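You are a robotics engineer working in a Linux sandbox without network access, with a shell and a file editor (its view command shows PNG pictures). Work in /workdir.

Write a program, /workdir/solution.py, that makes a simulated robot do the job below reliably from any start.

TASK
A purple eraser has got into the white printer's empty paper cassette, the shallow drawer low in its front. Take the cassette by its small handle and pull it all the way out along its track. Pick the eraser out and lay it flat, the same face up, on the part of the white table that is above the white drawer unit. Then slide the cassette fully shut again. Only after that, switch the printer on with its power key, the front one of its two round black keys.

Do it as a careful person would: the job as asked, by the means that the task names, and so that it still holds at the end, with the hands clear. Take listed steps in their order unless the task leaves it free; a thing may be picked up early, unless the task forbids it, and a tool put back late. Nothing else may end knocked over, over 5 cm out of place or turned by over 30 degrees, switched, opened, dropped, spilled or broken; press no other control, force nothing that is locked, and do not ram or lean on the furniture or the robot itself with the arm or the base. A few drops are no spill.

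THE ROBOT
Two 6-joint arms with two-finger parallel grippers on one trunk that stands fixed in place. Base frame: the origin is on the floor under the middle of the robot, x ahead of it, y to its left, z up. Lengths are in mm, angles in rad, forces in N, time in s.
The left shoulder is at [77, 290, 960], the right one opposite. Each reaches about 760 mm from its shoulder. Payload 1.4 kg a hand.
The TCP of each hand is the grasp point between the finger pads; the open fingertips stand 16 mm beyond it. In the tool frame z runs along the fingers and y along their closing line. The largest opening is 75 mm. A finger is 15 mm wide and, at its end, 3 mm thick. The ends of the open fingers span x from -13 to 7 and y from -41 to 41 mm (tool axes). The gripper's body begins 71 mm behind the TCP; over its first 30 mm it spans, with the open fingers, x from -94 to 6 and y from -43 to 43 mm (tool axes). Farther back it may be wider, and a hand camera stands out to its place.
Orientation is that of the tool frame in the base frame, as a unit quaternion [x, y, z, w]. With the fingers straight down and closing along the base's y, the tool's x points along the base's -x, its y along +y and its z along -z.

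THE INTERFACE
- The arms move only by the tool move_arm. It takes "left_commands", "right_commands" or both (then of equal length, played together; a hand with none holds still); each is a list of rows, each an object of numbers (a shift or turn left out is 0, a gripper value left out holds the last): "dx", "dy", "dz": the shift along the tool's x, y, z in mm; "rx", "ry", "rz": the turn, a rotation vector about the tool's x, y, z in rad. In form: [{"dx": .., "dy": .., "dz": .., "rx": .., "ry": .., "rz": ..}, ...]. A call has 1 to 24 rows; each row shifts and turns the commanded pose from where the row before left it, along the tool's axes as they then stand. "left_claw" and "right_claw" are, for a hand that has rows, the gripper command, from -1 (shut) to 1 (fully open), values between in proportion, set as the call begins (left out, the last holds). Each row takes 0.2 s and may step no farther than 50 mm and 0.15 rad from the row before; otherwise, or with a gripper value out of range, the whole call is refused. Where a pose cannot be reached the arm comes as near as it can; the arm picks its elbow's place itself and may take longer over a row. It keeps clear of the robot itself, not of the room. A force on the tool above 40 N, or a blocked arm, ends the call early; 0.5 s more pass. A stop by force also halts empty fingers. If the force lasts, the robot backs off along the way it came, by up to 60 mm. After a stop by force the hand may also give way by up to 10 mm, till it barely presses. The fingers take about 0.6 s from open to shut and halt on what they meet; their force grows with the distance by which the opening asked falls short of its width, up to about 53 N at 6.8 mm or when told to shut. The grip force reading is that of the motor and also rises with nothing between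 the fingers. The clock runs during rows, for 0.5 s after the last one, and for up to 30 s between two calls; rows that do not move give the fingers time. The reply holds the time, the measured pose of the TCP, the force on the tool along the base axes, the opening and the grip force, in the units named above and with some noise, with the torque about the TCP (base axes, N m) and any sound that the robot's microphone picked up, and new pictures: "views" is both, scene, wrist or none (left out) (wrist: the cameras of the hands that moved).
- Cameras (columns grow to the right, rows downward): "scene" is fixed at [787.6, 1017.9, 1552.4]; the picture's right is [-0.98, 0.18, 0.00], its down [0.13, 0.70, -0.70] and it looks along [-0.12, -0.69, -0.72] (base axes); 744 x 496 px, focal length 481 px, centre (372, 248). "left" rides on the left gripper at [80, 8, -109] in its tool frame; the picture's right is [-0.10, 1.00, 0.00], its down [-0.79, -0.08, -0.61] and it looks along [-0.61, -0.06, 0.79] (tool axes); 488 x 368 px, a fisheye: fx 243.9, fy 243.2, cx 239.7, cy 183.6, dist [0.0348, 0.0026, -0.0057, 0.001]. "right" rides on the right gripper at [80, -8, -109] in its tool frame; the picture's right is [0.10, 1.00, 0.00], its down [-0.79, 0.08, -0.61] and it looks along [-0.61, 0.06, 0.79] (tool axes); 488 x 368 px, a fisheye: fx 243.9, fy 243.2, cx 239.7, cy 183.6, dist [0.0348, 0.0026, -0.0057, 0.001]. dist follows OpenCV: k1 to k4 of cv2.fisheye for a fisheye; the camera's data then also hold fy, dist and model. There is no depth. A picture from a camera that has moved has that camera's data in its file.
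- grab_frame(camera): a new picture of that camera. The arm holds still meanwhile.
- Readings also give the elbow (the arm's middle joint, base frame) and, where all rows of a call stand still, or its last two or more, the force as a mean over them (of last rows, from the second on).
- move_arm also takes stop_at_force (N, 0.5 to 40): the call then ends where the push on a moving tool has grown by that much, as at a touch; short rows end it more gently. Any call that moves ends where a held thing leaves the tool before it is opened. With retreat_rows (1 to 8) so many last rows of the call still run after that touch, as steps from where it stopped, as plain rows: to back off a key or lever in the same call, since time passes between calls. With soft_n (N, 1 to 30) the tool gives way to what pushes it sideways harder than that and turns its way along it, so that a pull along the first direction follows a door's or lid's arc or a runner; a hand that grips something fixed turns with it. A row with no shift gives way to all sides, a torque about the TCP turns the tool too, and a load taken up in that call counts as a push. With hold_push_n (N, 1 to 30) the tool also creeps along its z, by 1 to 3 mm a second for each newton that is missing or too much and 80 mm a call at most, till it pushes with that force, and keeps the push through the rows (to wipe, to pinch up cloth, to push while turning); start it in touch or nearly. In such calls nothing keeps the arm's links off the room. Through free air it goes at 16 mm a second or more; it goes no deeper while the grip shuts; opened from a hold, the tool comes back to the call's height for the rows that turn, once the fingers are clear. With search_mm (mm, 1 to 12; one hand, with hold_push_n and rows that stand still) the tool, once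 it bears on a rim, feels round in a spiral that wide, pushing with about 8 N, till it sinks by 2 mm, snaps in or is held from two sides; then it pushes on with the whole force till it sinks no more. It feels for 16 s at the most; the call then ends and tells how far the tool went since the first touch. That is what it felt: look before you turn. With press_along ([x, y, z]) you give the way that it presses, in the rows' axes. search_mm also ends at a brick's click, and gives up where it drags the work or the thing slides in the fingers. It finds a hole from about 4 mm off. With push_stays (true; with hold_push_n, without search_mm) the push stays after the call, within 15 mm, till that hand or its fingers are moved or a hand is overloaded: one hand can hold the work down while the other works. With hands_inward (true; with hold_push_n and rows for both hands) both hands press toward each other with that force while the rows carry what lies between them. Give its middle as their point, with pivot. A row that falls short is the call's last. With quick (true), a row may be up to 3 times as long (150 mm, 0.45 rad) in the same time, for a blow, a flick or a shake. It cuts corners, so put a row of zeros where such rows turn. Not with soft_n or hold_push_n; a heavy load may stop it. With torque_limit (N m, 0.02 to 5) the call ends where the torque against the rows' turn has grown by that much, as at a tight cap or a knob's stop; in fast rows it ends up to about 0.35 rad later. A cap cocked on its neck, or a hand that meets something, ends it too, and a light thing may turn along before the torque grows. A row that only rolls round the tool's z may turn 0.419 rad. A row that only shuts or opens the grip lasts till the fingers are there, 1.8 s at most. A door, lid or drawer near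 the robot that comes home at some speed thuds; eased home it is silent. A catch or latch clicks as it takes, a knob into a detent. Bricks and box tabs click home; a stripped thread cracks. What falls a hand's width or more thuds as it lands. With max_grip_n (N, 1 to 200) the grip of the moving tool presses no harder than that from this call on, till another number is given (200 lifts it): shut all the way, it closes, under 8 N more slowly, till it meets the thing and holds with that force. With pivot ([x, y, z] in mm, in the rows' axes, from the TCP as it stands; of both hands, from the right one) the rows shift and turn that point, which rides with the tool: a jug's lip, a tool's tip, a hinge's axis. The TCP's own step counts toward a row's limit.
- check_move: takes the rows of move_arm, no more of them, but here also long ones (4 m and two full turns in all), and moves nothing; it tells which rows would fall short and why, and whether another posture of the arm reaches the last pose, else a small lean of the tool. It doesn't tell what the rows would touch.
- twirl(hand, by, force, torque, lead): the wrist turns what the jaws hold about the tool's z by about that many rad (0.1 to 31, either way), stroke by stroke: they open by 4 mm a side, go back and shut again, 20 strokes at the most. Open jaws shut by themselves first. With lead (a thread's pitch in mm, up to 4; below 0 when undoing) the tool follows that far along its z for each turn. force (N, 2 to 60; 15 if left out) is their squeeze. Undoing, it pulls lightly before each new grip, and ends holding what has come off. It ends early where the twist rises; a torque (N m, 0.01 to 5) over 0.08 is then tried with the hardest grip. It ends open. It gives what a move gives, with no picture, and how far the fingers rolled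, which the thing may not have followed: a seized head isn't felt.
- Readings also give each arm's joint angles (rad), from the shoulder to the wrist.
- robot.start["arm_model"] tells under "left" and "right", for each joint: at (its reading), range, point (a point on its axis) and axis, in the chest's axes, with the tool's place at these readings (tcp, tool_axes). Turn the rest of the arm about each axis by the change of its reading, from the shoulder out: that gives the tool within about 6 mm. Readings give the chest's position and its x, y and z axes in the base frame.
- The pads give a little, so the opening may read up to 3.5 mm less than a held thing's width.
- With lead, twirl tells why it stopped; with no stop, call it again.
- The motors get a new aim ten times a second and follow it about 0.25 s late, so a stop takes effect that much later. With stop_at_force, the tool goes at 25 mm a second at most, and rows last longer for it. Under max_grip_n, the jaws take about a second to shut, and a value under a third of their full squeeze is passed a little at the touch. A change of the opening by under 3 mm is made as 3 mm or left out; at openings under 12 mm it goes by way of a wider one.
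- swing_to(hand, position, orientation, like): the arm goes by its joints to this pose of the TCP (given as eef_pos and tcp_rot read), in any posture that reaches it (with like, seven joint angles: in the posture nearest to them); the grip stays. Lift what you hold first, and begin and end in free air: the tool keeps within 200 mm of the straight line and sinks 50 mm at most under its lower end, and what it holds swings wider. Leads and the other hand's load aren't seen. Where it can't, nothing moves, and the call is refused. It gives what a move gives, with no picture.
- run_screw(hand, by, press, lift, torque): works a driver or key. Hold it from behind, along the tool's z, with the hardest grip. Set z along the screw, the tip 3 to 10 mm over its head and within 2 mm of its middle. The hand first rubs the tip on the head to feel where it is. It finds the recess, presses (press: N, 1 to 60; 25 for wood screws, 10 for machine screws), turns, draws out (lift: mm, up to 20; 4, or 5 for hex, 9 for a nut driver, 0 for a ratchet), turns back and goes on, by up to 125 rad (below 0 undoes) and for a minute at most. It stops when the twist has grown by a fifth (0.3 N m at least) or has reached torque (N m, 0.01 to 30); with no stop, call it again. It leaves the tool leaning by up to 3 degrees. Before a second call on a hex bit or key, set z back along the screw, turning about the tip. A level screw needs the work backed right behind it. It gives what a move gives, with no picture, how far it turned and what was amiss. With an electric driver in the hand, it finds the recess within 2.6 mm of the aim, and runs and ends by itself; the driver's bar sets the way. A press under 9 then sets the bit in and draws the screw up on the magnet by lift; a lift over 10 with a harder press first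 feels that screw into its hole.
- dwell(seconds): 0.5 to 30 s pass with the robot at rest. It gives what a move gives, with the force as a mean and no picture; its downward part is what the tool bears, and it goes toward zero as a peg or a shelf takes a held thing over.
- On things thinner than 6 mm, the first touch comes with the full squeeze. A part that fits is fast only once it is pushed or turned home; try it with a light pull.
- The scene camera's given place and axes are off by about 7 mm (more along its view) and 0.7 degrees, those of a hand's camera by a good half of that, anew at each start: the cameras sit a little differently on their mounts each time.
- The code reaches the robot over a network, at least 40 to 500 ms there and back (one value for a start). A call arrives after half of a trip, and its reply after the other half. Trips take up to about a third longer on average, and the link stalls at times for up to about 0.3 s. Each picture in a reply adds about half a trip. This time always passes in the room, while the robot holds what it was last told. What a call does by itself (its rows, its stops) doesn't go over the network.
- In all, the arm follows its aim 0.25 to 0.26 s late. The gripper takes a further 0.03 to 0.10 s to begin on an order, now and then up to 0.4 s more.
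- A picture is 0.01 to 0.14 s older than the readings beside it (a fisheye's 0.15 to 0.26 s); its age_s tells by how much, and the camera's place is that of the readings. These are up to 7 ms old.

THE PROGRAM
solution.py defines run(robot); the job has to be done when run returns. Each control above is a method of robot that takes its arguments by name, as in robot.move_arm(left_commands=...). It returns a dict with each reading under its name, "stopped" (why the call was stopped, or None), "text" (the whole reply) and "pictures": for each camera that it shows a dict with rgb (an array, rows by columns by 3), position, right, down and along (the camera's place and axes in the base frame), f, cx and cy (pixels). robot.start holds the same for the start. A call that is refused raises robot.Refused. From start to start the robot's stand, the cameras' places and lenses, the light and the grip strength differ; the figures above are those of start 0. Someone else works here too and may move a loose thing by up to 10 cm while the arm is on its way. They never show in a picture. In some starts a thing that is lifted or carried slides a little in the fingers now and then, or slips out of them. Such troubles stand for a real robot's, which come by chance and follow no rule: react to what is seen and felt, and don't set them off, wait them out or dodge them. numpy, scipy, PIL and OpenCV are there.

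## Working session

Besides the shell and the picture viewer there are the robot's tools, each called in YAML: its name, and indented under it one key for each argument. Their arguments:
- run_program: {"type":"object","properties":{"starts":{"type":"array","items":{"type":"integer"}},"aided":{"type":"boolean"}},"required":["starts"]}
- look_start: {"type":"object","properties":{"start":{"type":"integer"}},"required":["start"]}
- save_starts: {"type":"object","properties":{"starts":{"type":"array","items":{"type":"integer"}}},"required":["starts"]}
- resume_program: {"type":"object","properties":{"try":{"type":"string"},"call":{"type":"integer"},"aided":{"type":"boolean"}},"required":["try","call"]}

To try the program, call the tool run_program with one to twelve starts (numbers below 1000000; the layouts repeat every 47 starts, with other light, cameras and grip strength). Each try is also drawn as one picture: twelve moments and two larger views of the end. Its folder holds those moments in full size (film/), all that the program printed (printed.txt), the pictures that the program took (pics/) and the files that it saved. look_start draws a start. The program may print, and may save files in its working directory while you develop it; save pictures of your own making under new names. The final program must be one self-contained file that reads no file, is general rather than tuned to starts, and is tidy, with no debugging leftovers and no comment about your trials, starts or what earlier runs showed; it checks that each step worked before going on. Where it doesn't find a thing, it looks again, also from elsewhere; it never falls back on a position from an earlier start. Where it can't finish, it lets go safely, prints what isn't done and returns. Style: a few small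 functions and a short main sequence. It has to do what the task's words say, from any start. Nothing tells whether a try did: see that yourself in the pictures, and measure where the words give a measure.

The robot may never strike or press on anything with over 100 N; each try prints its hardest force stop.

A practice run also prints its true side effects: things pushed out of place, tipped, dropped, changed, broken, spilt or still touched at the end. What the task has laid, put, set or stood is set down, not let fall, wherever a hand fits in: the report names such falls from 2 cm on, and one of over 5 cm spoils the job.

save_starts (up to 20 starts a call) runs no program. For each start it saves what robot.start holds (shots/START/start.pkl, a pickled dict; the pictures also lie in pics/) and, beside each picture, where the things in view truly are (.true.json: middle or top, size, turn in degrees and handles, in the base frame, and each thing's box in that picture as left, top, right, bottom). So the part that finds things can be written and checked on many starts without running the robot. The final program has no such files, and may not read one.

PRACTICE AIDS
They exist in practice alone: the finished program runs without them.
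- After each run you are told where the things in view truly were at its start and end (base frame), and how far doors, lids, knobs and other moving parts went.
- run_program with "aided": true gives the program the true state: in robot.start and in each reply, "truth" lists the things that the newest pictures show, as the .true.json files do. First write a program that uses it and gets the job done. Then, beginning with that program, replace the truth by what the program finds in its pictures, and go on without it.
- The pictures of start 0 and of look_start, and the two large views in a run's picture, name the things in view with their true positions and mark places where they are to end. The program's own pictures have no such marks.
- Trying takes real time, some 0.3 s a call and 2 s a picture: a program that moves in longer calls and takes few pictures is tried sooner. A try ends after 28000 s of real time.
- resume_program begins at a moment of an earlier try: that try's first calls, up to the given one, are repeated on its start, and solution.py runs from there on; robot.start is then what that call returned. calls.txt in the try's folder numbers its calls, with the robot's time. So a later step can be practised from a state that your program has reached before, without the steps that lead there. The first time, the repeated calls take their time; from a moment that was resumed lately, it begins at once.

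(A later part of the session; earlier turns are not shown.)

View /workdir/runs/008_start1/film.png

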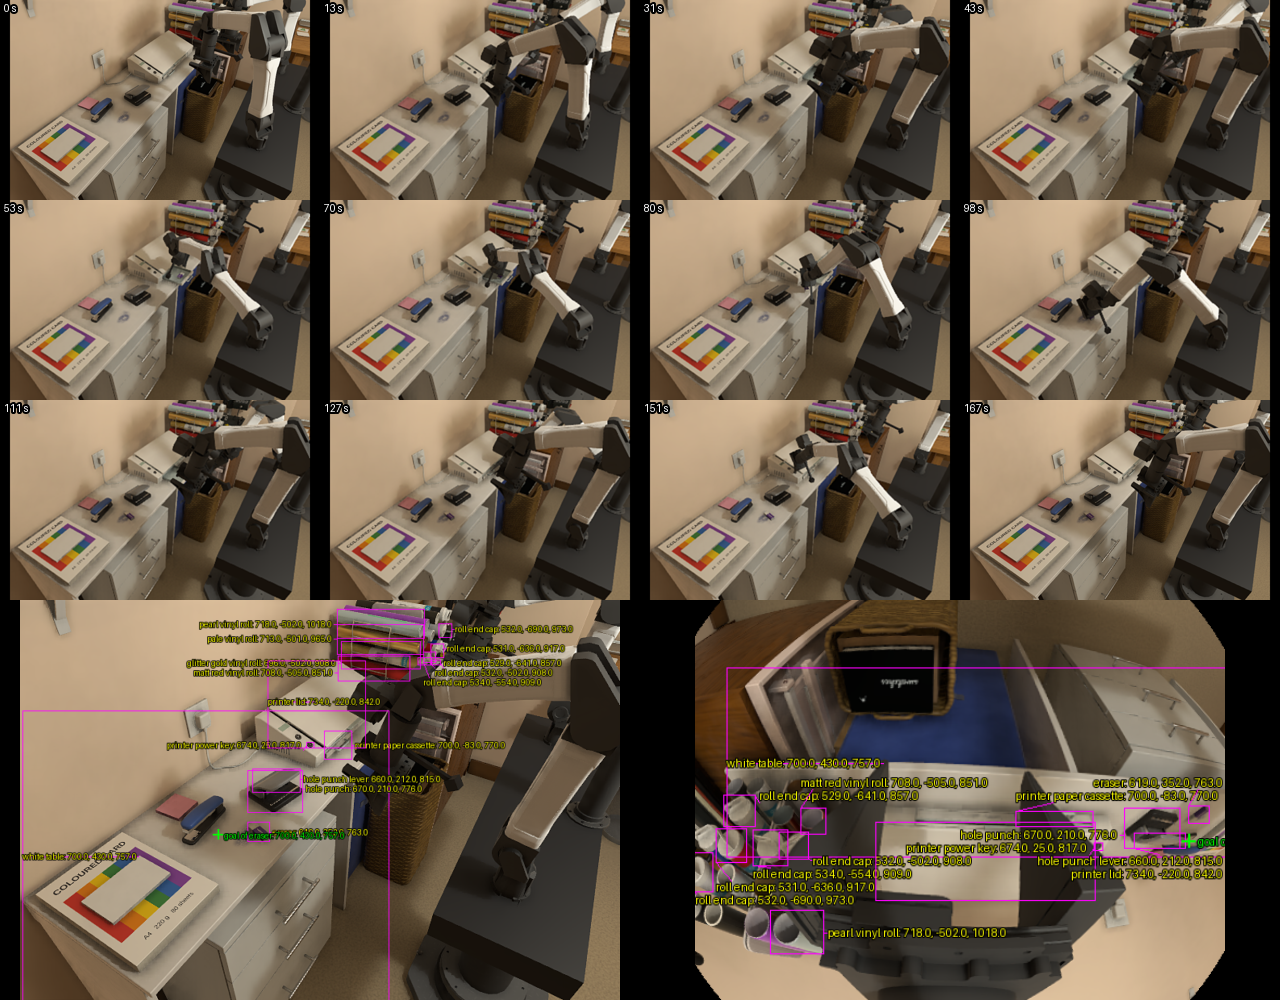

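```bash
cd /workdir && ls && cat build.sh && cat src/a_model.py src/b_vision.py
```

```text
__pycache__
ba.py
ba0.py
build.sh
chk.py
core.py
data.py
explib.py
fing.py
fitall.py
fr.py
geo.py
heat.py
jo.py
kin.py
model.pkl
mounts.pkl
ov.py
pics
poses.pkl
runs
sheet.py
shots
solution.py
src
start0
t2.py
t_er.py
t_er2.py
t_heat.py
t_loc.py
t_plan.py
t_sl.py
t_vis.py
tab.py
trk.py
#!/bin/sh
cat src/a_model.py src/b_vision.py src/c_eraser.py src/d_hand.py src/e_plan.py src/f_job.py > core.py
if [ "$1" = final ]; then cp core.py solution.py; else cat core.py src/z_dev.py $1 > solution.py; fi
python3 -m py_compile solution.py && wc -l solution.py
"""Take the eraser out of the printer's cassette, shut the cassette and switch the printer on.

Places are given in the desk frame: the base frame's axes and heights, with x and y counted from
the handle of the shut cassette. Each hand finds that frame by fitting the edges of the printer
and the table to its camera's pictures, which also takes out the error of its own readings.
"""
from collections import namedtuple
from itertools import product

import cv2
import numpy as np
from scipy.spatial.transform import Rotation


class Trouble(Exception):
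    """A step could not be done."""


def unit(v):
    v = np.asarray(v, float)
    return v / np.maximum(np.linalg.norm(v, axis=-1, keepdims=True), 1e-9)


def turn(rotvec):
    return Rotation.from_rotvec(rotvec).as_matrix()


def turn_between(first, second):
    """Rotation vector, in outer axes, that takes the first set of axes to the second."""
    return Rotation.from_matrix(second @ first.T).as_rotvec()


def attitude(pitch, yaw=0, roll=0):
    """Tool axes: fingers raised by pitch from straight down, heading yaw, rolled (degrees)."""
    return Rotation.from_euler("ZYZ", [yaw, 180 - pitch, roll], degrees=True).as_matrix()


def heading(yaw):
    return np.array([np.cos(np.radians(yaw)), np.sin(np.radians(yaw)), 0.0])


# ---------------------------------------------------------------- shapes of the things (mm)

X, Y, Z = np.eye(3)
TABLE_TOP, TABLE_FRONT = 757.0, -78.5
HANDLE, TRAVEL, TRAY_FLOOR, TRAY_RIM = np.array([0.0, 0.0, 776.0]), 125.0, 769.0, 783.5
POWER_KEY, PRINT_KEY = np.array([58.0, 108.0, 819.0]), np.array([98.0, 108.0, 833.0])
KEY_UP, KEY_RADIUS, KEY_HEIGHT = unit([-0.33, 0, 0.944]), 9.5, 3.3
ERASER_LENGTH, ERASER_WIDTH, ERASER_HEIGHT = 62.0, 22.0, 12.0
SLEEVE_LENGTH, SLEEVE_OFFSET = 38.0, 10.8

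DARK, BLUE, GREEN, PURPLE = range(4)
EDGE = np.dtype([("at", float, 3), ("along", float, 3), ("facing", float, 3),
                 ("tone", int), ("slides", float)])


def line(a, b, tone=DARK, facing=(0, 0, 0), slides=0, count=None):
    """Sample points of an edge that has more of its tone on the left, going from a to b."""
    a, b = np.array(a, float), np.array(b, float)
    count = count or int(np.clip(1.6 * np.linalg.norm(b - a) ** 0.5, 3, 60))
    return np.array([(a + (b - a) * (i + 0.5) / count, unit(b - a), facing, tone, slides)
                     for i in range(count)], EDGE)


def key_outline(top):
    """The far half of a black key's top rim and the near half of its foot."""
    angles = np.arange(16) * np.pi / 8
    outward = np.outer(np.cos(angles), np.cross(Y, KEY_UP)) + np.outer(np.sin(angles), Y)
    return np.array([(top + KEY_RADIUS * o - drop * KEY_UP, np.cross(KEY_UP, o), side * o, DARK, 0)
                     for o in outward for drop, side in ((0, -1), (KEY_HEIGHT, 1))], EDGE)


DESK_EDGES = np.concatenate([
    # table: front edge and middle leg
    line((TABLE_FRONT, -560, 741.5), (TABLE_FRONT, 700, 741.5), DARK, -X),
    line((-55.4, 14.8, 730), (-55.4, 14.8, 200), DARK, -X),
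    line((-55.4, 32.9, 200), (-55.4, 32.9, 730), DARK, -X),
    # printer: slot, lid, key panel, display and keys
    line((22.8, 80, 790), (22.8, -270, 790), DARK, -X),
    line((23.1, 80.9, 806.5), (219.1, 80.9, 875), DARK, Y),
    line((223.8, -350, 881), (223.8, 78, 881), BLUE, KEY_UP),
    line((159, -355.6, 859.8), (21, -355.6, 811.8), DARK, KEY_UP),
    line((219.6, 83.8, 870.2), (25.6, 83.8, 803.2), DARK, Y),
    line((222.3, 88, 870.7), (222.3, 128, 870.7), BLUE, KEY_UP),
    line((23, 86, 762.5), (23, 128, 762.5), DARK, -X),
    line((141.5, 88.5, 845.1), (153.5, 88.5, 849.3), GREEN, KEY_UP),
    line((155.1, 89, 850.7), (155.1, 128, 850.7), GREEN, KEY_UP),
    line((153.4, 127.7, 849.6), (141.4, 127.7, 845.4), GREEN, KEY_UP),
    line((141.2, 128, 845.3), (141.2, 89, 845.3), GREEN, KEY_UP),
    key_outline(POWER_KEY),
    key_outline(PRINT_KEY),
    # cassette: handle, front panel and left wall
    line((2.4, -29, 778.2), (2.4, 29, 778.2), BLUE, -X, 1),
    line((-2.2, 29, 773.8), (-2.2, -29, 773.8), BLUE, -X, 1),
    line((17.8, 77, 783.5), (17.8, -77, 783.5), DARK, Z, 1),
    line((16.8, -77, 765.9), (16.8, 77, 765.9), DARK, -X, 1),
    line((24.9, 77, 783.5), (24.9, -77, 783.5), DARK, Z, 1),
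    line((16.4, -78.4, 782), (16.4, -78.4, 766), DARK, -X, 1),
    line((17.6, 79.9, 766), (17.6, 79.9, 782), DARK, -X, 1),
    line((30, 79.3, 766.3), (140, 79.3, 766.3), DARK, Y, 1),
])


def sleeve_half():
    """One end and one long side of the eraser's purple sleeve, about the middle of its foot."""
    a, b = np.array([(-SLEEVE_LENGTH, -ERASER_WIDTH, 0), (SLEEVE_LENGTH, -ERASER_WIDTH, 0)]) / 2
    top = Z * ERASER_HEIGHT
    return np.concatenate([line(b + top, top - a, PURPLE, count=7), line(a + top, b + top, PURPLE, Y, count=10),
                           line(a, b, PURPLE, -Y, count=10), line(b, b + top, PURPLE, -Y, count=4),
                           line(a + top, a, PURPLE, -Y, count=4)])


def placed(edges, position, yaw=0):
    """The edges turned by yaw about z and moved to that position."""
    moved, axes = edges.copy(), turn(Z * np.radians(yaw))
    for field in ("at", "along", "facing"):
        moved[field] = edges[field] @ axes.T
    moved["at"] += position
    return moved


SLEEVE_EDGES = np.concatenate([sleeve_half(), placed(sleeve_half(), 0, 180)])


def box(low, high, *more_faces):
    """A convex solid as rows of outward normal and distance."""
    faces = np.c_[np.vstack([np.eye(3), -np.eye(3)]), np.r_[high, np.negative(low)]]
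    return np.vstack([faces, *more_faces])


SLOPE = KEY_UP @ [22.7, 0, 800.6]
TABLE = box((TABLE_FRONT, -700, 741), (280, 900, TABLE_TOP))
PRINTER = [box((22.5, -355, TABLE_TOP), (223, 132, 900), np.r_[KEY_UP, SLOPE]),
           box((19, -355, 790), (223, 80, 900), np.r_[KEY_UP, SLOPE + 7])]


def cassette_block(slide):
    return box((17 - slide, -79, 765), (160 - slide, 79, 783))


def distance(points, solids):
    """How far each point lies, at the least, outside all the solids."""
    return np.min([(points @ s[:, :3].T - s[:, 3]).max(-1) for s in solids], axis=0)


def hidden(eye, points, solids):
    """Which points have a solid between them and the eye."""
    blocked = np.zeros(len(points), bool)
    for faces in solids:
        rate = (points - eye) @ faces[:, :3].T
        t = (faces[:, 3] - 2 - faces[:, :3] @ eye) / np.where(np.abs(rate) < 1e-9, 1e-9, rate)
        blocked |= np.where(rate < 0, t, 0).max(1) < np.where(rate >= 0, t, 1).min(1).clip(max=1)
    return blocked


def finger_edges(opening):
    """Outline of the open fingers as their camera sees it, in the tool frame."""
    outline = [((7.8, 21.2, -51.1), (7.8, 6.25, -15.1), 10), ((7.8, 6.25, -15.1), (7.4, 1.7, 11.9), 10),
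               ((7.4, 1.2, 11.9), (7.4, 0.5, 11.9), 3), ((-10, 0, 10.9), (-45.6, 0.6, -39), 10)]
    lines = []
    for (a, b, count), side in product(outline, (1, -1)):
        ends = (np.array([a, b]) + Y * opening / 2) * [1, side, 1]
        lines.append(line(*ends[::side], count=count))
    return np.concatenate(lines)


# ---------------------------------------------------------------- seeing

class Picture:
    """A fisheye picture with the measures of tone in which edges are sought."""

    def __init__(self, shot):
        self.centre, self.focal = np.array([shot["cx"], shot["cy"]]), np.array([shot["f"], shot["fy"]])
        self.bend = np.r_[shot["dist"][::-1], 1.0]
        rgb = cv2.GaussianBlur(shot["rgb"].astype(np.float32), (0, 0), 0.7)
        self.grey = rgb @ np.float32([0.25, 0.5, 0.25])
        smooth, white = cv2.GaussianBlur(rgb, (0, 0), 0.9), np.float32(np.percentile(self.grey, 75))
        self.colour = r, g, b = np.log(smooth + 12).transpose(2, 0, 1)
        self.tones = np.vstack([-self.grey / (0.7 * white), 3 * (b - r), 4 * g - 2 * (r + b),
                                smooth @ np.float32([6, -12, 6]) / white])
        self.covered = np.zeros(self.grey.shape, np.uint8)

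    def project(self, points):
        off_axis = np.hypot(points[..., :1], points[..., 1:2]) + 1e-9
        angle = np.arctan2(off_axis, points[..., 2:])
        scale = angle * np.polyval(self.bend, angle ** 2) / off_axis
        return self.centre + self.focal * points[..., :2] * scale

    def ray(self, pixel):
        flat = (pixel - self.centre) / self.focal
        angle = radius = np.linalg.norm(flat)
        for _ in range(6):
            angle = radius / np.polyval(self.bend, angle ** 2)
        return np.r_[np.sin(angle) * unit(flat), np.cos(angle)]

    def shows(self, pixels):
        """Which pixels lie inside the picture and are not covered by the hand."""
        limit = np.array(self.grey.shape[::-1]) - 5
        inside = (pixels > 4).all(1) & (pixels < limit).all(1)
        inside &= np.linalg.norm((pixels - self.centre) / self.focal, axis=1) < 1.03
        u, v = pixels.clip(0, limit).round().astype(int).T
        return inside & (self.covered[v, u] == 0)

    def match(self, points, tangents, tones, reach):
        """For edge points in camera axes: pixel, normal, offset of the best edge near by, its weight."""
        pixels = self.project(points)
        normals = unit(self.project(points + 0.1 * tangents) - pixels)[:, ::-1] * [1, -1]
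        steps = np.arange(-reach - 1, reach + 1.01, 0.5)
        u, v = (pixels[:, None] + steps[:, None] * normals[:, None]).transpose(2, 0, 1)
        v = v.clip(0, len(self.grey) - 1) + len(self.grey) * tones[:, None]
        profile = cv2.remap(self.tones, np.float32(u), np.float32(v), cv2.INTER_LINEAR,
                            borderMode=cv2.BORDER_REPLICATE)
        rise = profile[:, 2:] - profile[:, :-2]
        before, here, after, steps = rise[:, :-2], rise[:, 1:-1], rise[:, 2:], steps[2:-2]
        peaks = np.where((here >= before) & (here >= after), here, 0).clip(0)
        pick = (np.tanh(peaks / 0.12) * np.exp(-0.5 * (steps / reach) ** 2)).argmax(1)
        before, here, after, peak = (a[np.arange(len(pick)), pick] for a in (before, here, after, peaks))
        between = (0.25 * (after - before) / np.maximum(2 * here - before - after, 1e-6)).clip(-0.25, 0.25)
        return pixels, normals, steps[pick] + between, np.tanh((peak - 0.015).clip(0) / 0.06)

    def support(self, points, tangents, tones):
        """From 0 to 1 for each edge point: how well the picture bears it out."""
        if not len(points):
            return np.zeros(1)
        _, _, offsets, weights = self.match(points, tangents, tones, 2)
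        return weights * np.exp(-0.5 * (offsets / 0.9) ** 2)


Fit = namedtuple("Fit", "score share x")


def best(fits):
    return max(fits, key=lambda fit: fit.score)


def fit_edges(picture, visible, seen, x, expected, spread):
    """Vary x till the edges visible(x), put in camera axes by seen(x, edges), lie on the picture's."""
    for reach in (10, 7, 5, 3, 2, 2):
        edges = visible(x)
        if len(edges) < 20:
            return Fit(-np.inf, 0.0, x)
        pixels, normals, offsets, weights = picture.match(*seen(x, edges), edges["tone"], reach)
        slopes = 1e3 * np.array([((picture.project(seen(x + d, edges)[0]) - pixels) * normals).sum(1)
                                 for d in np.diag(spread * 1e-3)])
        step = np.zeros(len(x))
        for _ in range(5):
            trusted = slopes * weights / (1 + ((offsets - step @ slopes) / (0.3 * reach)) ** 2) / (reach / 2) ** 2
            step = np.linalg.solve(trusted @ slopes.T + np.eye(len(x)), trusted @ offsets - (x - expected) / spread)
        x = x + step * spread
    edges = visible(x)
    support = picture.support(*seen(x, edges), edges["tone"])
    return Fit((support - 0.25).sum() - 0.5 * (((x - expected) / spread) ** 2).sum(), support.mean(), x)


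def scattered(x, spread, count):
    """x itself and values strewn round it."""
    return x + np.r_[[0 * spread], 0.7 * spread * np.random.default_rng(0).standard_normal((count, len(x)))]


def fit_mount(picture, mount, opening):
    """Where the camera truly sits on its hand, from the fingers' outline: (mount, share of edges met)."""
    edges = finger_edges(opening)

    def seen(x, edges):
        axes = mount[1] @ turn(x[3:])
        return (edges["at"] - mount[0] - x[:3]) @ axes, edges["along"] @ axes

    given, spread = np.zeros(6), np.repeat([3.0, 0.005], 3)
    fit = best(fit_edges(picture, lambda x: edges, seen, x, given, spread) for x in scattered(given, spread, 25))
    return (mount[0] + fit.x[:3], mount[1] @ turn(fit.x[3:])), fit.share


class View:
    """A hand camera's picture placed in the desk frame.

    x holds the shift and the turn from the hand's read pose to its true one, and the cassette's slide.
    """

    SPREAD = np.array([10, 10, 10, 0.045, 0.045, 0.045, 3])

    def __init__(self, picture, read_pose, mount, opening, x):
        self.picture, self.read_pose, self.mount, self.x = picture, read_pose, mount, x
        finger = np.array([(8, 0, 16), (8, 3, 16), (-10, 0, 14), (8, 7, -15), (8, 30, -56),
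                           (-70, 0, -56), (8, 0, -56)]) + Y * opening / 2
        body = np.array(list(product((-50, 8), (-48, 0, 48), (-56, -125))))
        for part in (finger, finger * [1, -1, 1], body):
            hull = cv2.convexHull(np.int32(picture.project((part - mount[0]) @ mount[1])))
            cv2.fillConvexPoly(picture.covered, hull, 1)
            cv2.polylines(picture.covered, [hull], True, 1, 8)

    def camera(self, x):
        tool = turn(x[3:6]) @ self.read_pose[1]
        return self.read_pose[0] + x[:3] + tool @ self.mount[0], tool @ self.mount[1]

    def pixels(self, x, points):
        eye, axes = self.camera(x)
        return self.picture.project((points - eye) @ axes)

    def point(self, x, pixel, height):
        """Where the line of sight through a pixel reaches that height."""
        eye, axes = self.camera(x)
        ray = axes @ self.picture.ray(pixel)
        return eye + ray * (height - eye[2]) / min(ray[2], -1e-3)

    def seen(self, x, edges):
        eye, axes = self.camera(x)
        return (edges["at"] - np.outer(edges["slides"] * x[6], X) - eye) @ axes, edges["along"] @ axes

    def in_sight(self, x, edges, solids):
        eye, points = self.camera(x)[0], edges["at"] - np.outer(edges["slides"] * x[6], X)
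        facing = ((eye - points) * edges["facing"]).sum(1) >= 0
        return facing & ~hidden(eye, points, solids) & self.picture.shows(self.pixels(x, points))

    def visible(self, x, edges=DESK_EDGES):
        return edges[self.in_sight(x, edges, [TABLE, *PRINTER, cassette_block(x[6])])]

    def support(self, x, edges):
        edges = self.visible(x, edges)
        return self.picture.support(*self.seen(x, edges), edges["tone"])

    def key_guesses(self):
        """Values of x that put the two keys on a pair of small dark spots."""
        grey = self.picture.grey
        dark = grey < 0.6 * cv2.morphologyEx(grey, cv2.MORPH_CLOSE, np.ones((33, 33)))
        _, _, stats, centres = cv2.connectedComponentsWithStats(np.uint8(dark & (self.picture.covered == 0)))
        spots = [c for c, (_, _, w, h, area) in zip(centres, stats) if 12 < area < 1500 and area > 0.45 * w * h]
        guesses = []
        for x, spot in product(scattered(self.x, 1.3 * self.SPREAD, 200) if len(spots) > 1 else [], spots):
            x = x + np.r_[POWER_KEY - self.point(x, spot, POWER_KEY[2]), np.zeros(4)]
            size = np.linalg.norm(self.pixels(x, PRINT_KEY) - spot)
            miss = np.linalg.norm(spots - self.pixels(x, PRINT_KEY), axis=1).min()
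            if miss < 0.25 * size:
                guesses.append((self.support(x, DESK_EDGES).mean(), x))
        return [x for _, x in sorted(guesses, key=lambda guess: -guess[0])[:80]]

    def fit(self, start, expected):
        return fit_edges(self.picture, self.visible, self.seen, start, expected, self.SPREAD)

    def locate(self):
        """Find the desk, near where it is expected or else by the printer's keys; True if found."""
        fit = best(self.fit(x, self.x) for x in scattered(self.x, self.SPREAD, 30))
        if fit.share < 0.66:
            fit = best([fit] + [self.fit(x, np.r_[x[:2], self.x[2:]]) for x in self.key_guesses()])
        cassette = DESK_EDGES[DESK_EDGES["slides"] > 0]
        other = max((np.r_[fit.x[:6], slide] for slide in np.arange(0, TRAVEL + 1)),
                    key=lambda x: (self.support(x, cassette) - 0.25).sum())
        if abs(other[6] - fit.x[6]) > 2:
            rival = best(self.fit(x, other) for x in scattered(other, self.SPREAD, 10))
            fit = rival if rival.score > self.fit(fit.x, fit.x).score + 8 else fit
        self.x, self.last = fit.x, fit
        return fit.share > 0.52 and fit.score > 35
```

```bash
cd /workdir && cat src/c_eraser.py src/d_hand.py src/e_plan.py
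```

```text
Eraser = namedtuple("Eraser", "foot yaw")


def purple_spots(picture):
    """The middle of each purple patch."""
    r, g, b = picture.colour
    purple = ((r + b) / 2 - g > 0.17) & (r - g > 0.05) & (b - g > 0.03)
    _, _, stats, centres = cv2.connectedComponentsWithStats(np.uint8(purple))
    return [c for c, area in zip(centres[1:], stats[1:, 4]) if area > 40]


def fit_sleeve(view, foot):
    """Fit the sleeve, lying flat near foot, to the picture; x is its middle and its yaw."""
    def at(x, edges):
        return placed(edges, np.r_[x[:2], foot[2]], x[2])

    def visible(x):
        return SLEEVE_EDGES[view.in_sight(view.x, at(x, SLEEVE_EDGES), [TABLE])]

    starts = [np.r_[foot[:2], yaw] for yaw in range(0, 180, 15)]
    return best(fit_edges(view.picture, visible, lambda x, edges: view.seen(view.x, at(x, edges)),
                          x, x, np.array([8.0, 8.0, 25.0])) for x in starts)


def bare_end_support(view, foot, yaw):
    """How clearly the picture shows bare rubber standing out of the sleeve toward that yaw."""
    root, tip = (foot + heading(yaw) * d for d in (SLEEVE_LENGTH / 2 + 5, SLEEVE_OFFSET + ERASER_LENGTH / 2))
    side, eye, total = heading(yaw + 90) * ERASER_WIDTH / 2, view.camera(view.x)[0], 0
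    for a, b in ((root + side, tip + side), (tip + side, tip - side), (tip - side, root - side)):
        ends = np.array([a, b]) + Z * ERASER_HEIGHT * (np.cross(Z, b - a) @ (eye - a) < 0)
        lines = [line(*ends[::way], tone) for way, tone in product((1, -1), (DARK, BLUE))]
        total += max(view.picture.support(*view.seen(view.x, e), e["tone"]).mean() for e in lines)
    return total


def find_eraser(view):
    """The eraser, if the view shows it lying flat in the cassette or on the table."""
    found = []
    for spot in purple_spots(view.picture):
        x, y, _ = view.point(view.x, spot, TRAY_FLOOR + 8)
        floor = TRAY_FLOOR if 25 - view.x[6] < x < 30 and abs(y) < 80 else TABLE_TOP
        foot = view.point(view.x, spot, floor + 8) - 8 * Z
        if TABLE_FRONT - 30 < foot[0] < 200 and abs(foot[1]) < 800:
            found.append((fit_sleeve(view, foot), floor))
    fit, floor = max(found, key=lambda f: f[0].score, default=(None, None))
    if fit is None or fit.share < 0.6:
        return None
    foot = np.r_[fit.x[:2], floor]
    yaw = max(fit.x[2], fit.x[2] + 180, key=lambda yaw: bare_end_support(view, foot, yaw))
    return Eraser(foot + SLEEVE_OFFSET * heading(yaw), yaw)


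# ---------------------------------------------------------------- moving

class Hand:
    """One arm, moved in the desk frame. Its joints trail, so each move goes by what is still missing."""

    def __init__(self, robot, side):
        self.robot, self.side, self.reply = robot, side, robot.start
        self.error = np.zeros(6)
        shot, (position, axes) = robot.start["pictures"][side], self.read_pose()
        self.given_mount = ((shot["position"] - position) @ axes,
                            axes.T @ np.transpose([shot["right"], shot["down"], shot["along"]]))
        self.mount, self.mount_share = self.given_mount, 0.0

    @property
    def opening(self):
        return self.reply[self.side + "_gripper_width"]

    def read_pose(self):
        return (np.array(self.reply[self.side + "_eef_pos"], float),
                Rotation.from_quat(self.reply[self.side + "_tcp_rot"]).as_matrix())

    def pose(self):
        position, axes = self.read_pose()
        return position + self.error[:3], turn(self.error[3:]) @ axes

    def send(self, rows, opening=None, **options):
        if opening is not None:
            options[self.side + "_claw"] = min(opening / 37.5 - 1, 1.0)
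        self.reply = self.robot.move_arm(**{self.side + "_commands": rows}, **options)
        return not self.reply["stopped"]

    def shift(self, by, rotvec=np.zeros(3), step=30, **options):
        """Shift and turn along a straight line; False if the move was stopped."""
        count = int(max(1, np.ceil(np.linalg.norm(by) / step), np.ceil(np.linalg.norm(rotvec) / 0.12)))
        axes = self.pose()[1]
        each = axes.T @ rotvec / count
        rows = [dict(zip(("dx", "dy", "dz", "rx", "ry", "rz"), map(float, [*by @ axes @ turn(i * each) / count, *each])))
                for i in range(count)]
        return all(self.send(rows[i:i + 24], **options) for i in range(0, count, 24))

    def move(self, position, axes, **options):
        here, now = self.pose()
        if not self.shift(position - here, turn_between(now, axes), **options):
            raise Trouble(f"the {self.side} arm was stopped: {self.reply['stopped']}")

    def settle(self, position, axes, within=1.5, step=8):
        """Ease up to a pose; returns by how many mm it is still missed."""
        for _ in range(7):
            here, now = self.pose()
            askew = np.linalg.norm(turn_between(now, axes)) > 0.03
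            if np.linalg.norm(position - here) < within and not askew:
                break
            self.move(position, axes if askew else now, step=step)
        return np.linalg.norm(position - self.pose()[0])

    def grip(self, opening, force=200):
        self.send([{"dx": 0.0}] * 5, opening, max_grip_n=force)

    def look(self, slide):
        """Take a picture and place it and the hand in the desk frame; None if the desk isn't found."""
        self.send([{"dx": 0.0}], views="wrist")
        picture = Picture(self.reply["pictures"][self.side])
        if self.opening > 70 and self.mount_share < 0.88:
            mount, share = fit_mount(picture, self.given_mount, self.opening)
            if share > max(self.mount_share, 0.5):
                self.mount, self.mount_share = mount, share
        view = View(picture, self.read_pose(), self.mount, self.opening, np.r_[self.error, slide])
        if not view.locate():
            return None
        self.error = view.x[:6]
        return view

    def reaches(self, position, axes):
        """Whether the arm gets to that pose with some bend left in its elbow."""
        model, chest = self.robot.start["arm_model"][self.side], np.transpose(self.robot.start["chest axes"])
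        position = (position - self.error[:3] - self.robot.start["chest position"]) @ chest
        axes = chest.T @ turn(-self.error[3:]) @ axes
        angles, (low, high) = np.array(model["at"]), np.transpose(model["range"])
        for _ in range(25):
            tcp, tool, points, hinges = arm_posture(model, angles)
            miss = np.r_[position - tcp, 200 * turn_between(tool, axes)]
            if np.linalg.norm(miss) < 1:
                return angles[ELBOW] > 0.55
            rates = np.c_[np.cross(hinges, tcp - points), 200 * hinges]
            change = np.linalg.solve(rates @ rates.T + 50 * np.eye(len(angles)), rates @ miss)
            angles = (angles + change / max(1, np.abs(change).max() / 0.4)).clip(low, high)
        return False


ELBOW = 3


def arm_posture(model, angles):
    """TCP, tool axes, and a point and the axis of each joint, in the chest's axes."""
    axes, origin, points, hinges = np.eye(3), np.zeros(3), [], []
    turns = turn(unit(model["axis"]) * (angles - model["at"])[:, None])
    for point, hinge, turned in zip(np.array(model["point"]), model["axis"], turns):
        points.append(origin + axes @ point)
        hinges.append(axes @ hinge)
        axes = axes @ turned
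        origin = points[-1] - axes @ point
    return origin + axes @ model["tcp"], axes @ np.transpose(model["tool_axes"]), np.array(points), np.array(hinges)


# ---------------------------------------------------------------- choosing a grasp

FINGERTIP = np.array([(7.4, 0, 12), (3, 0, 15.3), (-3, 0, 16), (-10, 0, 11)])
FINGER_RIDGE = np.vstack([np.linspace((7.4, 2, 12), (7.8, 6.3, -15), 8), np.linspace((7.8, 6.3, -15), (7.8, 22, -56), 9),
                          np.linspace((7.4, 0, 12), (7.8, 0, -56), 16), np.linspace((-10, 2, 11), (-70, 15, -56), 12)])
RELAY_SPOT = np.array([-45.0, 25.0, TRAY_FLOOR])
LANE_X, LANE_YAW, LAY_YAW = -50.0, -45, -15
Grasp = namedtuple("Grasp", "hand pitch yaw opening width lay_yaw")


def pose_at(foot, pitch, yaw):
    """The pose in which the fingertips end just above the point foot."""
    axes = attitude(pitch, yaw)
    return foot + 1.5 * Z - min(FINGERTIP @ axes.T, key=lambda tip: tip[2]), axes


def has_room(hand, position, axes, opening, slide):
    """Whether fingers and camera keep clear of the table, the printer and the cassette."""
    walls = [box((-3 - slide, -79, 765), (30 - slide, 79, TRAY_RIM)),
             box((17 - slide, 76, 765), (30, 80, TRAY_RIM)), box((17 - slide, -80, 765), (30, -76, TRAY_RIM))]
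    ridge = FINGER_RIDGE + Y * opening / 2
    fingers = position + np.vstack([ridge, ridge * [1, -1, 1]]) @ axes.T
    camera = position + axes @ (hand.given_mount[0] + [9, 0, -12])
    return distance(fingers, PRINTER + walls).min() > 2 and distance(camera, [TABLE, *PRINTER, *walls]) > 25


def grasp_choices(hand, eraser):
    """(cost, grasp) across the eraser, which turns into line as the fingers shut, or by its ends."""
    for pitch, quarter, skew in product(range(30, 67, 3), range(4), range(-MAX_SKEW, MAX_SKEW + 1, 5)):
        yaw, by_ends = (eraser.yaw + 90 * quarter + skew + 180) % 360 - 180, quarter % 2
        if abs(yaw) > 100 or (by_ends and abs(skew) > 5):
            continue
        angle = np.radians(abs(skew))
        opening = 75 if by_ends else ERASER_WIDTH / np.cos(angle) + 24 * np.tan(angle) + 16
        lay_yaw = LAY_YAW if hand.side == "left" else 90 * by_ends + LANE_YAW
        cost = abs(skew) + 0.6 * abs(pitch - 39) + 25 * by_ends + 0.1 * abs(yaw) + 200 * (hand.side == "right")
        yield cost, Grasp(hand, pitch, yaw, opening, ERASER_LENGTH if by_ends else ERASER_WIDTH, lay_yaw)


MAX_SKEW = 35


def plan_grasp(hands, eraser, spot, slide):
    """The best grasp with which the left hand can lay the eraser on the spot, else one with which
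    the right hand can move it within the left's reach."""
    choices = [choice for hand in hands for choice in grasp_choices(hand, eraser)]
    for _, grasp in sorted(choices, key=lambda choice: choice[0]):
        target = spot if grasp.hand.side == "left" else RELAY_SPOT
        poses = pose_at(eraser.foot, grasp.pitch, grasp.yaw), pose_at(target, grasp.pitch, grasp.lay_yaw)
        if all(has_room(grasp.hand, *pose, grasp.opening, slide) for pose in poses) \
                and all(grasp.hand.reaches(*pose) for pose in poses):
            return grasp
    raise Trouble("no hand can get a grip on the eraser where it lies")
```

```bash
cd /workdir && cat src/f_job.py src/z_dev.py; ls runs; ls runs/008_start1
```

```text
# ---------------------------------------------------------------- the job

HANDLE_AXES = attitude(45, 0, 90)
SURVEYS = [((440, -100, 950), attitude(25)), ((440, -60, 935), attitude(40, 0, 85)),
           ((420, -20, 950), attitude(25)), ((420, -170, 950), attitude(25)),
           ((380, 30, 980), attitude(30, 15, 85)), ((380, -220, 980), attitude(30, 0, 85))]
OTHER_STANDPOINTS = np.array([(0, 0, 0), (-20, 15, 15), (-15, -20, 30), (-40, 0, 45)])


class Job:
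    def __init__(self, robot):
        self.left, self.right = Hand(robot, "left"), Hand(robot, "right")
        self.slide, self.spot, self.span = 0.0, None, None

    def look_from(self, hand, position, axes, **options):
        """A view from that pose or, where the desk can't be made out, from one near by."""
        for offset in OTHER_STANDPOINTS:
            hand.move(position + offset, axes, **options)
            view = hand.look(self.slide)
            if view:
                return view
        raise Trouble(f"the {hand.side} camera can't make out the printer")

    def park(self, hand):
        position, axes = hand.pose()
        if position[2] < 880:
            hand.move(np.r_[position[:2], 890] - 20 * X, axes)
        home = np.array([330, 300 if hand.side == "left" else -300, 960]) + hand.error[:3]
        hand.move(home, attitude(15), step=45, opening=75)

    def find_printer(self):
        self.park(self.left)
        for position, axes in SURVEYS:
            self.right.move(position + self.right.error[:3], axes, step=45)
            view = self.right.look(self.slide)
            if view:
                self.left.error[:2], self.slide = view.x[:2], view.x[6]
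                return
        raise Trouble("the printer was not found")

    def find_spot(self):
        self.look_from(self.left, np.array([-260, 380, 950]), attitude(20, -10), step=45)
        self.look_from(self.left, np.array([-230, 330, 900]), attitude(10, -10), step=45)
        self.look_from(self.left, np.array([-90, 430, 900]), attitude(35, -5), step=45)
        self.spot, self.span = np.array([5, 440, TABLE_TOP]), (250, 620)
        self.park(self.left)

    def look_at_handle(self, back):
        view = self.look_from(self.right, HANDLE - self.slide * X - back * HANDLE_AXES[:, 2], HANDLE_AXES,
                              opening=19, step=40)
        self.slide = view.x[6].clip(0, TRAVEL)

    def take_handle(self):
        hand = self.right
        self.look_at_handle(45)
        grasp = HANDLE - self.slide * X - 6 * HANDLE_AXES[:, 2]
        hand.settle(grasp - 16 * HANDLE_AXES[:, 2], HANDLE_AXES)
        hand.settle(grasp, HANDLE_AXES, within=2, step=5)
        hand.grip(0)
        return 2.5 < hand.opening < 9

    def run_cassette(self, goal):
        """With the handle held, draw the cassette along its track till it meets the stop."""
        hand, length = self.right, abs(goal - self.slide)
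        way, start = X * np.sign(self.slide - goal), self.right.pose()[0]
        hand.shift(way * max(length - 6, 0), step=9)
        for _ in range(12):
            before = (hand.pose()[0] - start) @ way
            moving = hand.shift(4 * way, step=2)
            gone = (hand.pose()[0] - start) @ way
            if not moving or hand.opening < 2.5 or gone > length + 2 or (gone > length - 3 and gone - before < 1.2):
                break
        self.slide = np.clip(self.slide - gone * way[0], 0, TRAVEL)
        hand.shift(-3 * way)

    def set_cassette(self, goal):
        hand = self.right
        hand.move(HANDLE - self.slide * X + [-90, 0, 130], HANDLE_AXES, step=45)
        self.look_at_handle(90)
        for _ in range(4):
            if self.take_handle():
                self.run_cassette(goal)
            hand.grip(19)
            hand.shift(-25 * HANDLE_AXES[:, 2], step=8)
            self.look_at_handle(70)
            if abs(self.slide - goal) < 2:
                return self.park(hand)
        raise Trouble(f"the cassette stands {abs(self.slide - goal):.0f} mm short of its stop")

    def seek_eraser(self, near):
        """Look for the eraser, first from the standpoint nearest to where it was last."""
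        stands = [((-120, 90, 905), -45), ((-110, 230, 900), -25), ((-90, self.spot[1], 900), -5)]
        for offset in OTHER_STANDPOINTS:
            for position, yaw in sorted(stands, key=lambda stand: abs(stand[0][1] - near[1])):
                view = self.look_from(self.left, position + offset, attitude(38, yaw), opening=75, step=45)
                eraser = find_eraser(view)
                if eraser:
                    return eraser
        raise Trouble("the eraser is nowhere to be seen lying flat")

    def pick(self, grasp, eraser):
        """Take the eraser with that grasp; False if it has been moved or is missed."""
        hand = grasp.hand
        position, axes = pose_at(eraser.foot, grasp.pitch, grasp.yaw)
        hand.move(np.r_[position[:2], 890], axes, step=45)
        now = find_eraser(self.look_from(hand, position + 65 * Z, axes, opening=grasp.opening))
        if not now or np.linalg.norm(now.foot - eraser.foot) > 10 or heading(now.yaw) @ heading(eraser.yaw) < 0.98:
            return False
        position = position + now.foot - eraser.foot
        hand.settle(position + 22 * Z, axes, within=2)
        if hand.settle(position, axes, step=5) > 5:
            return False
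        hand.grip(0, 30)
        return abs(hand.opening - grasp.width + 1) < 6

    def carry(self, grasp, source):
        """Carry the eraser low over the cassette and the table; False if it slips out."""
        hand, floor = grasp.hand, source[2]
        high = TRAY_RIM + 12 if floor == TRAY_FLOOR else TABLE_TOP + 15
        path = [(np.r_[source[:2], high], grasp.yaw)]
        if hand.side == "right":
            path += [(np.r_[RELAY_SPOT[:2], high], grasp.lay_yaw)]
        else:
            if floor == TRAY_FLOOR:
                path += [(np.array([LANE_X, 135, high]), LANE_YAW)]
            stations = np.arange(max(source[1], 170), self.spot[1] - 40, 90)
            path += [(np.array([LANE_X, y, TABLE_TOP + 15]), LANE_YAW) for y in stations]
            path += [(np.array([x, self.spot[1], TABLE_TOP + 15]), LAY_YAW) for x in (LANE_X, self.spot[0])]
        for foot, yaw in path:
            try:
                hand.settle(*pose_at(foot, grasp.pitch, yaw), within=4, step=15)
            except Trouble:
                return False
            if hand.opening < grasp.width - 7:
                return False
        return True

    def set_down(self, hand):
        """Lower the hand till what it holds is borne, then let go and rise."""
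        top, stalls = hand.pose()[0][2], 0
        for _ in range(16):
            before = hand.pose()[0][2]
            free = hand.shift(-3 * Z, step=3)
            now = hand.pose()[0][2]
            stalls = stalls + 1 if before - now < 1 and top - now > 3 else 0
            if stalls == 2 or not free:
                break
        hand.shift(3 * Z)
        hand.grip(min(hand.opening + 26, 75))

    def lies_on_spot(self, eraser):
        x, y, z = eraser.foot
        return z == TABLE_TOP and x > TABLE_FRONT + 58 and self.span[0] < y < self.span[1]

    def move_eraser(self):
        near = HANDLE
        for _ in range(8):
            eraser = self.seek_eraser(near)
            if self.lies_on_spot(eraser):
                return self.park(self.left)
            grasp = plan_grasp((self.left, self.right), eraser, self.spot, self.slide)
            hand = grasp.hand
            if hand is self.right:
                self.park(self.left)
            if self.pick(grasp, eraser):
                self.carry(grasp, eraser.foot)
                if hand.opening > 5:
                    self.set_down(hand)
            near = hand.pose()[0]
            if hand.opening < grasp.width + 5:
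                hand.grip(grasp.opening)
            hand.shift(Z * (880 - near[2]), step=15)
            if hand is self.right:
                self.park(hand)
        raise Trouble("the eraser could not be laid on the table")

    def press_key(self):
        options = [(hand, attitude(pitch, yaw * sign)) for pitch in range(36, 70, 3) for yaw in (20, 30)
                   for hand, sign in ((self.left, -1), (self.right, 1))]
        hand, axes = next(((hand, axes) for hand, axes in options
                           if hand.reaches(POWER_KEY - 8 * KEY_UP - axes @ [5, 0, 14], axes)), (None, None))
        if not hand:
            raise Trouble("no hand reaches the power key")
        touch = POWER_KEY - axes @ [5, 0, 14]
        self.look_from(hand, touch + [-80, 0, 90], axes, step=45, opening=0)
        self.look_from(hand, touch + 55 * KEY_UP, axes)
        hand.settle(touch + 22 * KEY_UP, axes, within=2)
        hand.settle(touch + 6 * KEY_UP, axes, step=5)
        for _ in range(8):
            hand.shift(-3 * KEY_UP, step=3)
            if "click" in hand.reply["text"]:
                break
        hand.shift(40 * KEY_UP, step=10)
        self.look_from(hand, touch + 55 * KEY_UP, axes)
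        self.look_from(hand, touch + [-80, 0, 90], axes)
        self.park(hand)


def run(robot):
    job = Job(robot)
    try:
        job.find_printer()
        job.find_spot()
        job.set_cassette(TRAVEL)
        job.move_eraser()
        job.set_cassette(0.0)
        job.press_key()
    except Trouble as trouble:
        print("Not done:", trouble)


# ---- development logging
import pickle, sys, traceback
np.set_printoptions(precision=1, suppress=True, linewidth=200)
_LOG = open("dev.txt", "w"); _PICS = []
def _say(*a): print(*a, file=_LOG, flush=True)
_send, _look, _find, _plan, _run, _loc = Hand.send, Hand.look, find_eraser, plan_grasp, run, View.locate
def _who():
    f = sys._getframe(2); names = []
    while f and f.f_code.co_name != "run":
        if f.f_code.co_name not in ("<genexpr>", "shift", "move", "send", "look"): names.append(f.f_code.co_name)
        f = f.f_back
    return "<".join(names[:2])
def send(self, rows, opening=None, **o):
    before = self.pose()
    ok = _send(self, rows, opening, **o); r = self.reply; p, R = self.pose()
    if "views" not in o:
        cmd = before[1] @ np.sum([[w.get(k, 0) for k in ("dx", "dy", "dz")] for w in rows], 0)
        extra = [l for l in r["text"].split("\n") if not l.startswith(("t:", "left", "right", "chest"))]
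        _say(r["t"], self.side[0], _who(), len(rows), "cmd", cmd, "got", p - before[0], "at", p, "F", r[self.side + "_contact_force"], "w", self.opening, r[self.side + "_grip_force"], "el", r[self.side + "_joint angles"][3], r["stopped"] or "", *extra)
    return ok
def locate(self):
    x0 = self.x.copy(); ok = _loc(self); f = self.last; self.dev = (ok, x0)
    _say("   LOOK", len(_PICS), ok, round(f.score, 0), round(f.share, 2), "x", f.x[:3], np.degrees(f.x[3:6]), round(f.x[6], 1), "moved", (f.x - x0)[:3], np.degrees((f.x - x0)[3:6]))
    _PICS.append(dict(read=self.read_pose, mount=self.mount, x0=x0, x=f.x, ok=ok))
    return ok
def look(self, slide):
    v = _look(self, slide)
    _PICS[-1].update(side=self.side, pic=self.reply["pictures"][self.side], w=self.opening, who=_who(), truth=self.reply.get("truth"), mshare=self.mount_share)
    return v
def find_eraser(view):
    e = _find(view); _say("   ERASER", e); return e
def plan_grasp(*a):
    g = _plan(*a); _say("   PLAN", g.hand.side, g[1:]); return g
Hand.send, Hand.look, View.locate = send, look, locate
def run(robot):
    try:
        _run(robot)
    except Exception:
        _say(traceback.format_exc()); print(traceback.format_exc()[-400:])
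    pickle.dump(_PICS, open("looks.pkl", "wb"))
002_start1
004_start1
005_start0
005_start2
006_start0
006_start3
007_start0
007_start1
007_start2
007_start3
007_start4
007_start5
007_start6
007_start7
008_start1
calls.txt
dev.txt
film
film.png
looks.pkl
pics
printed.txt
solution.py
```

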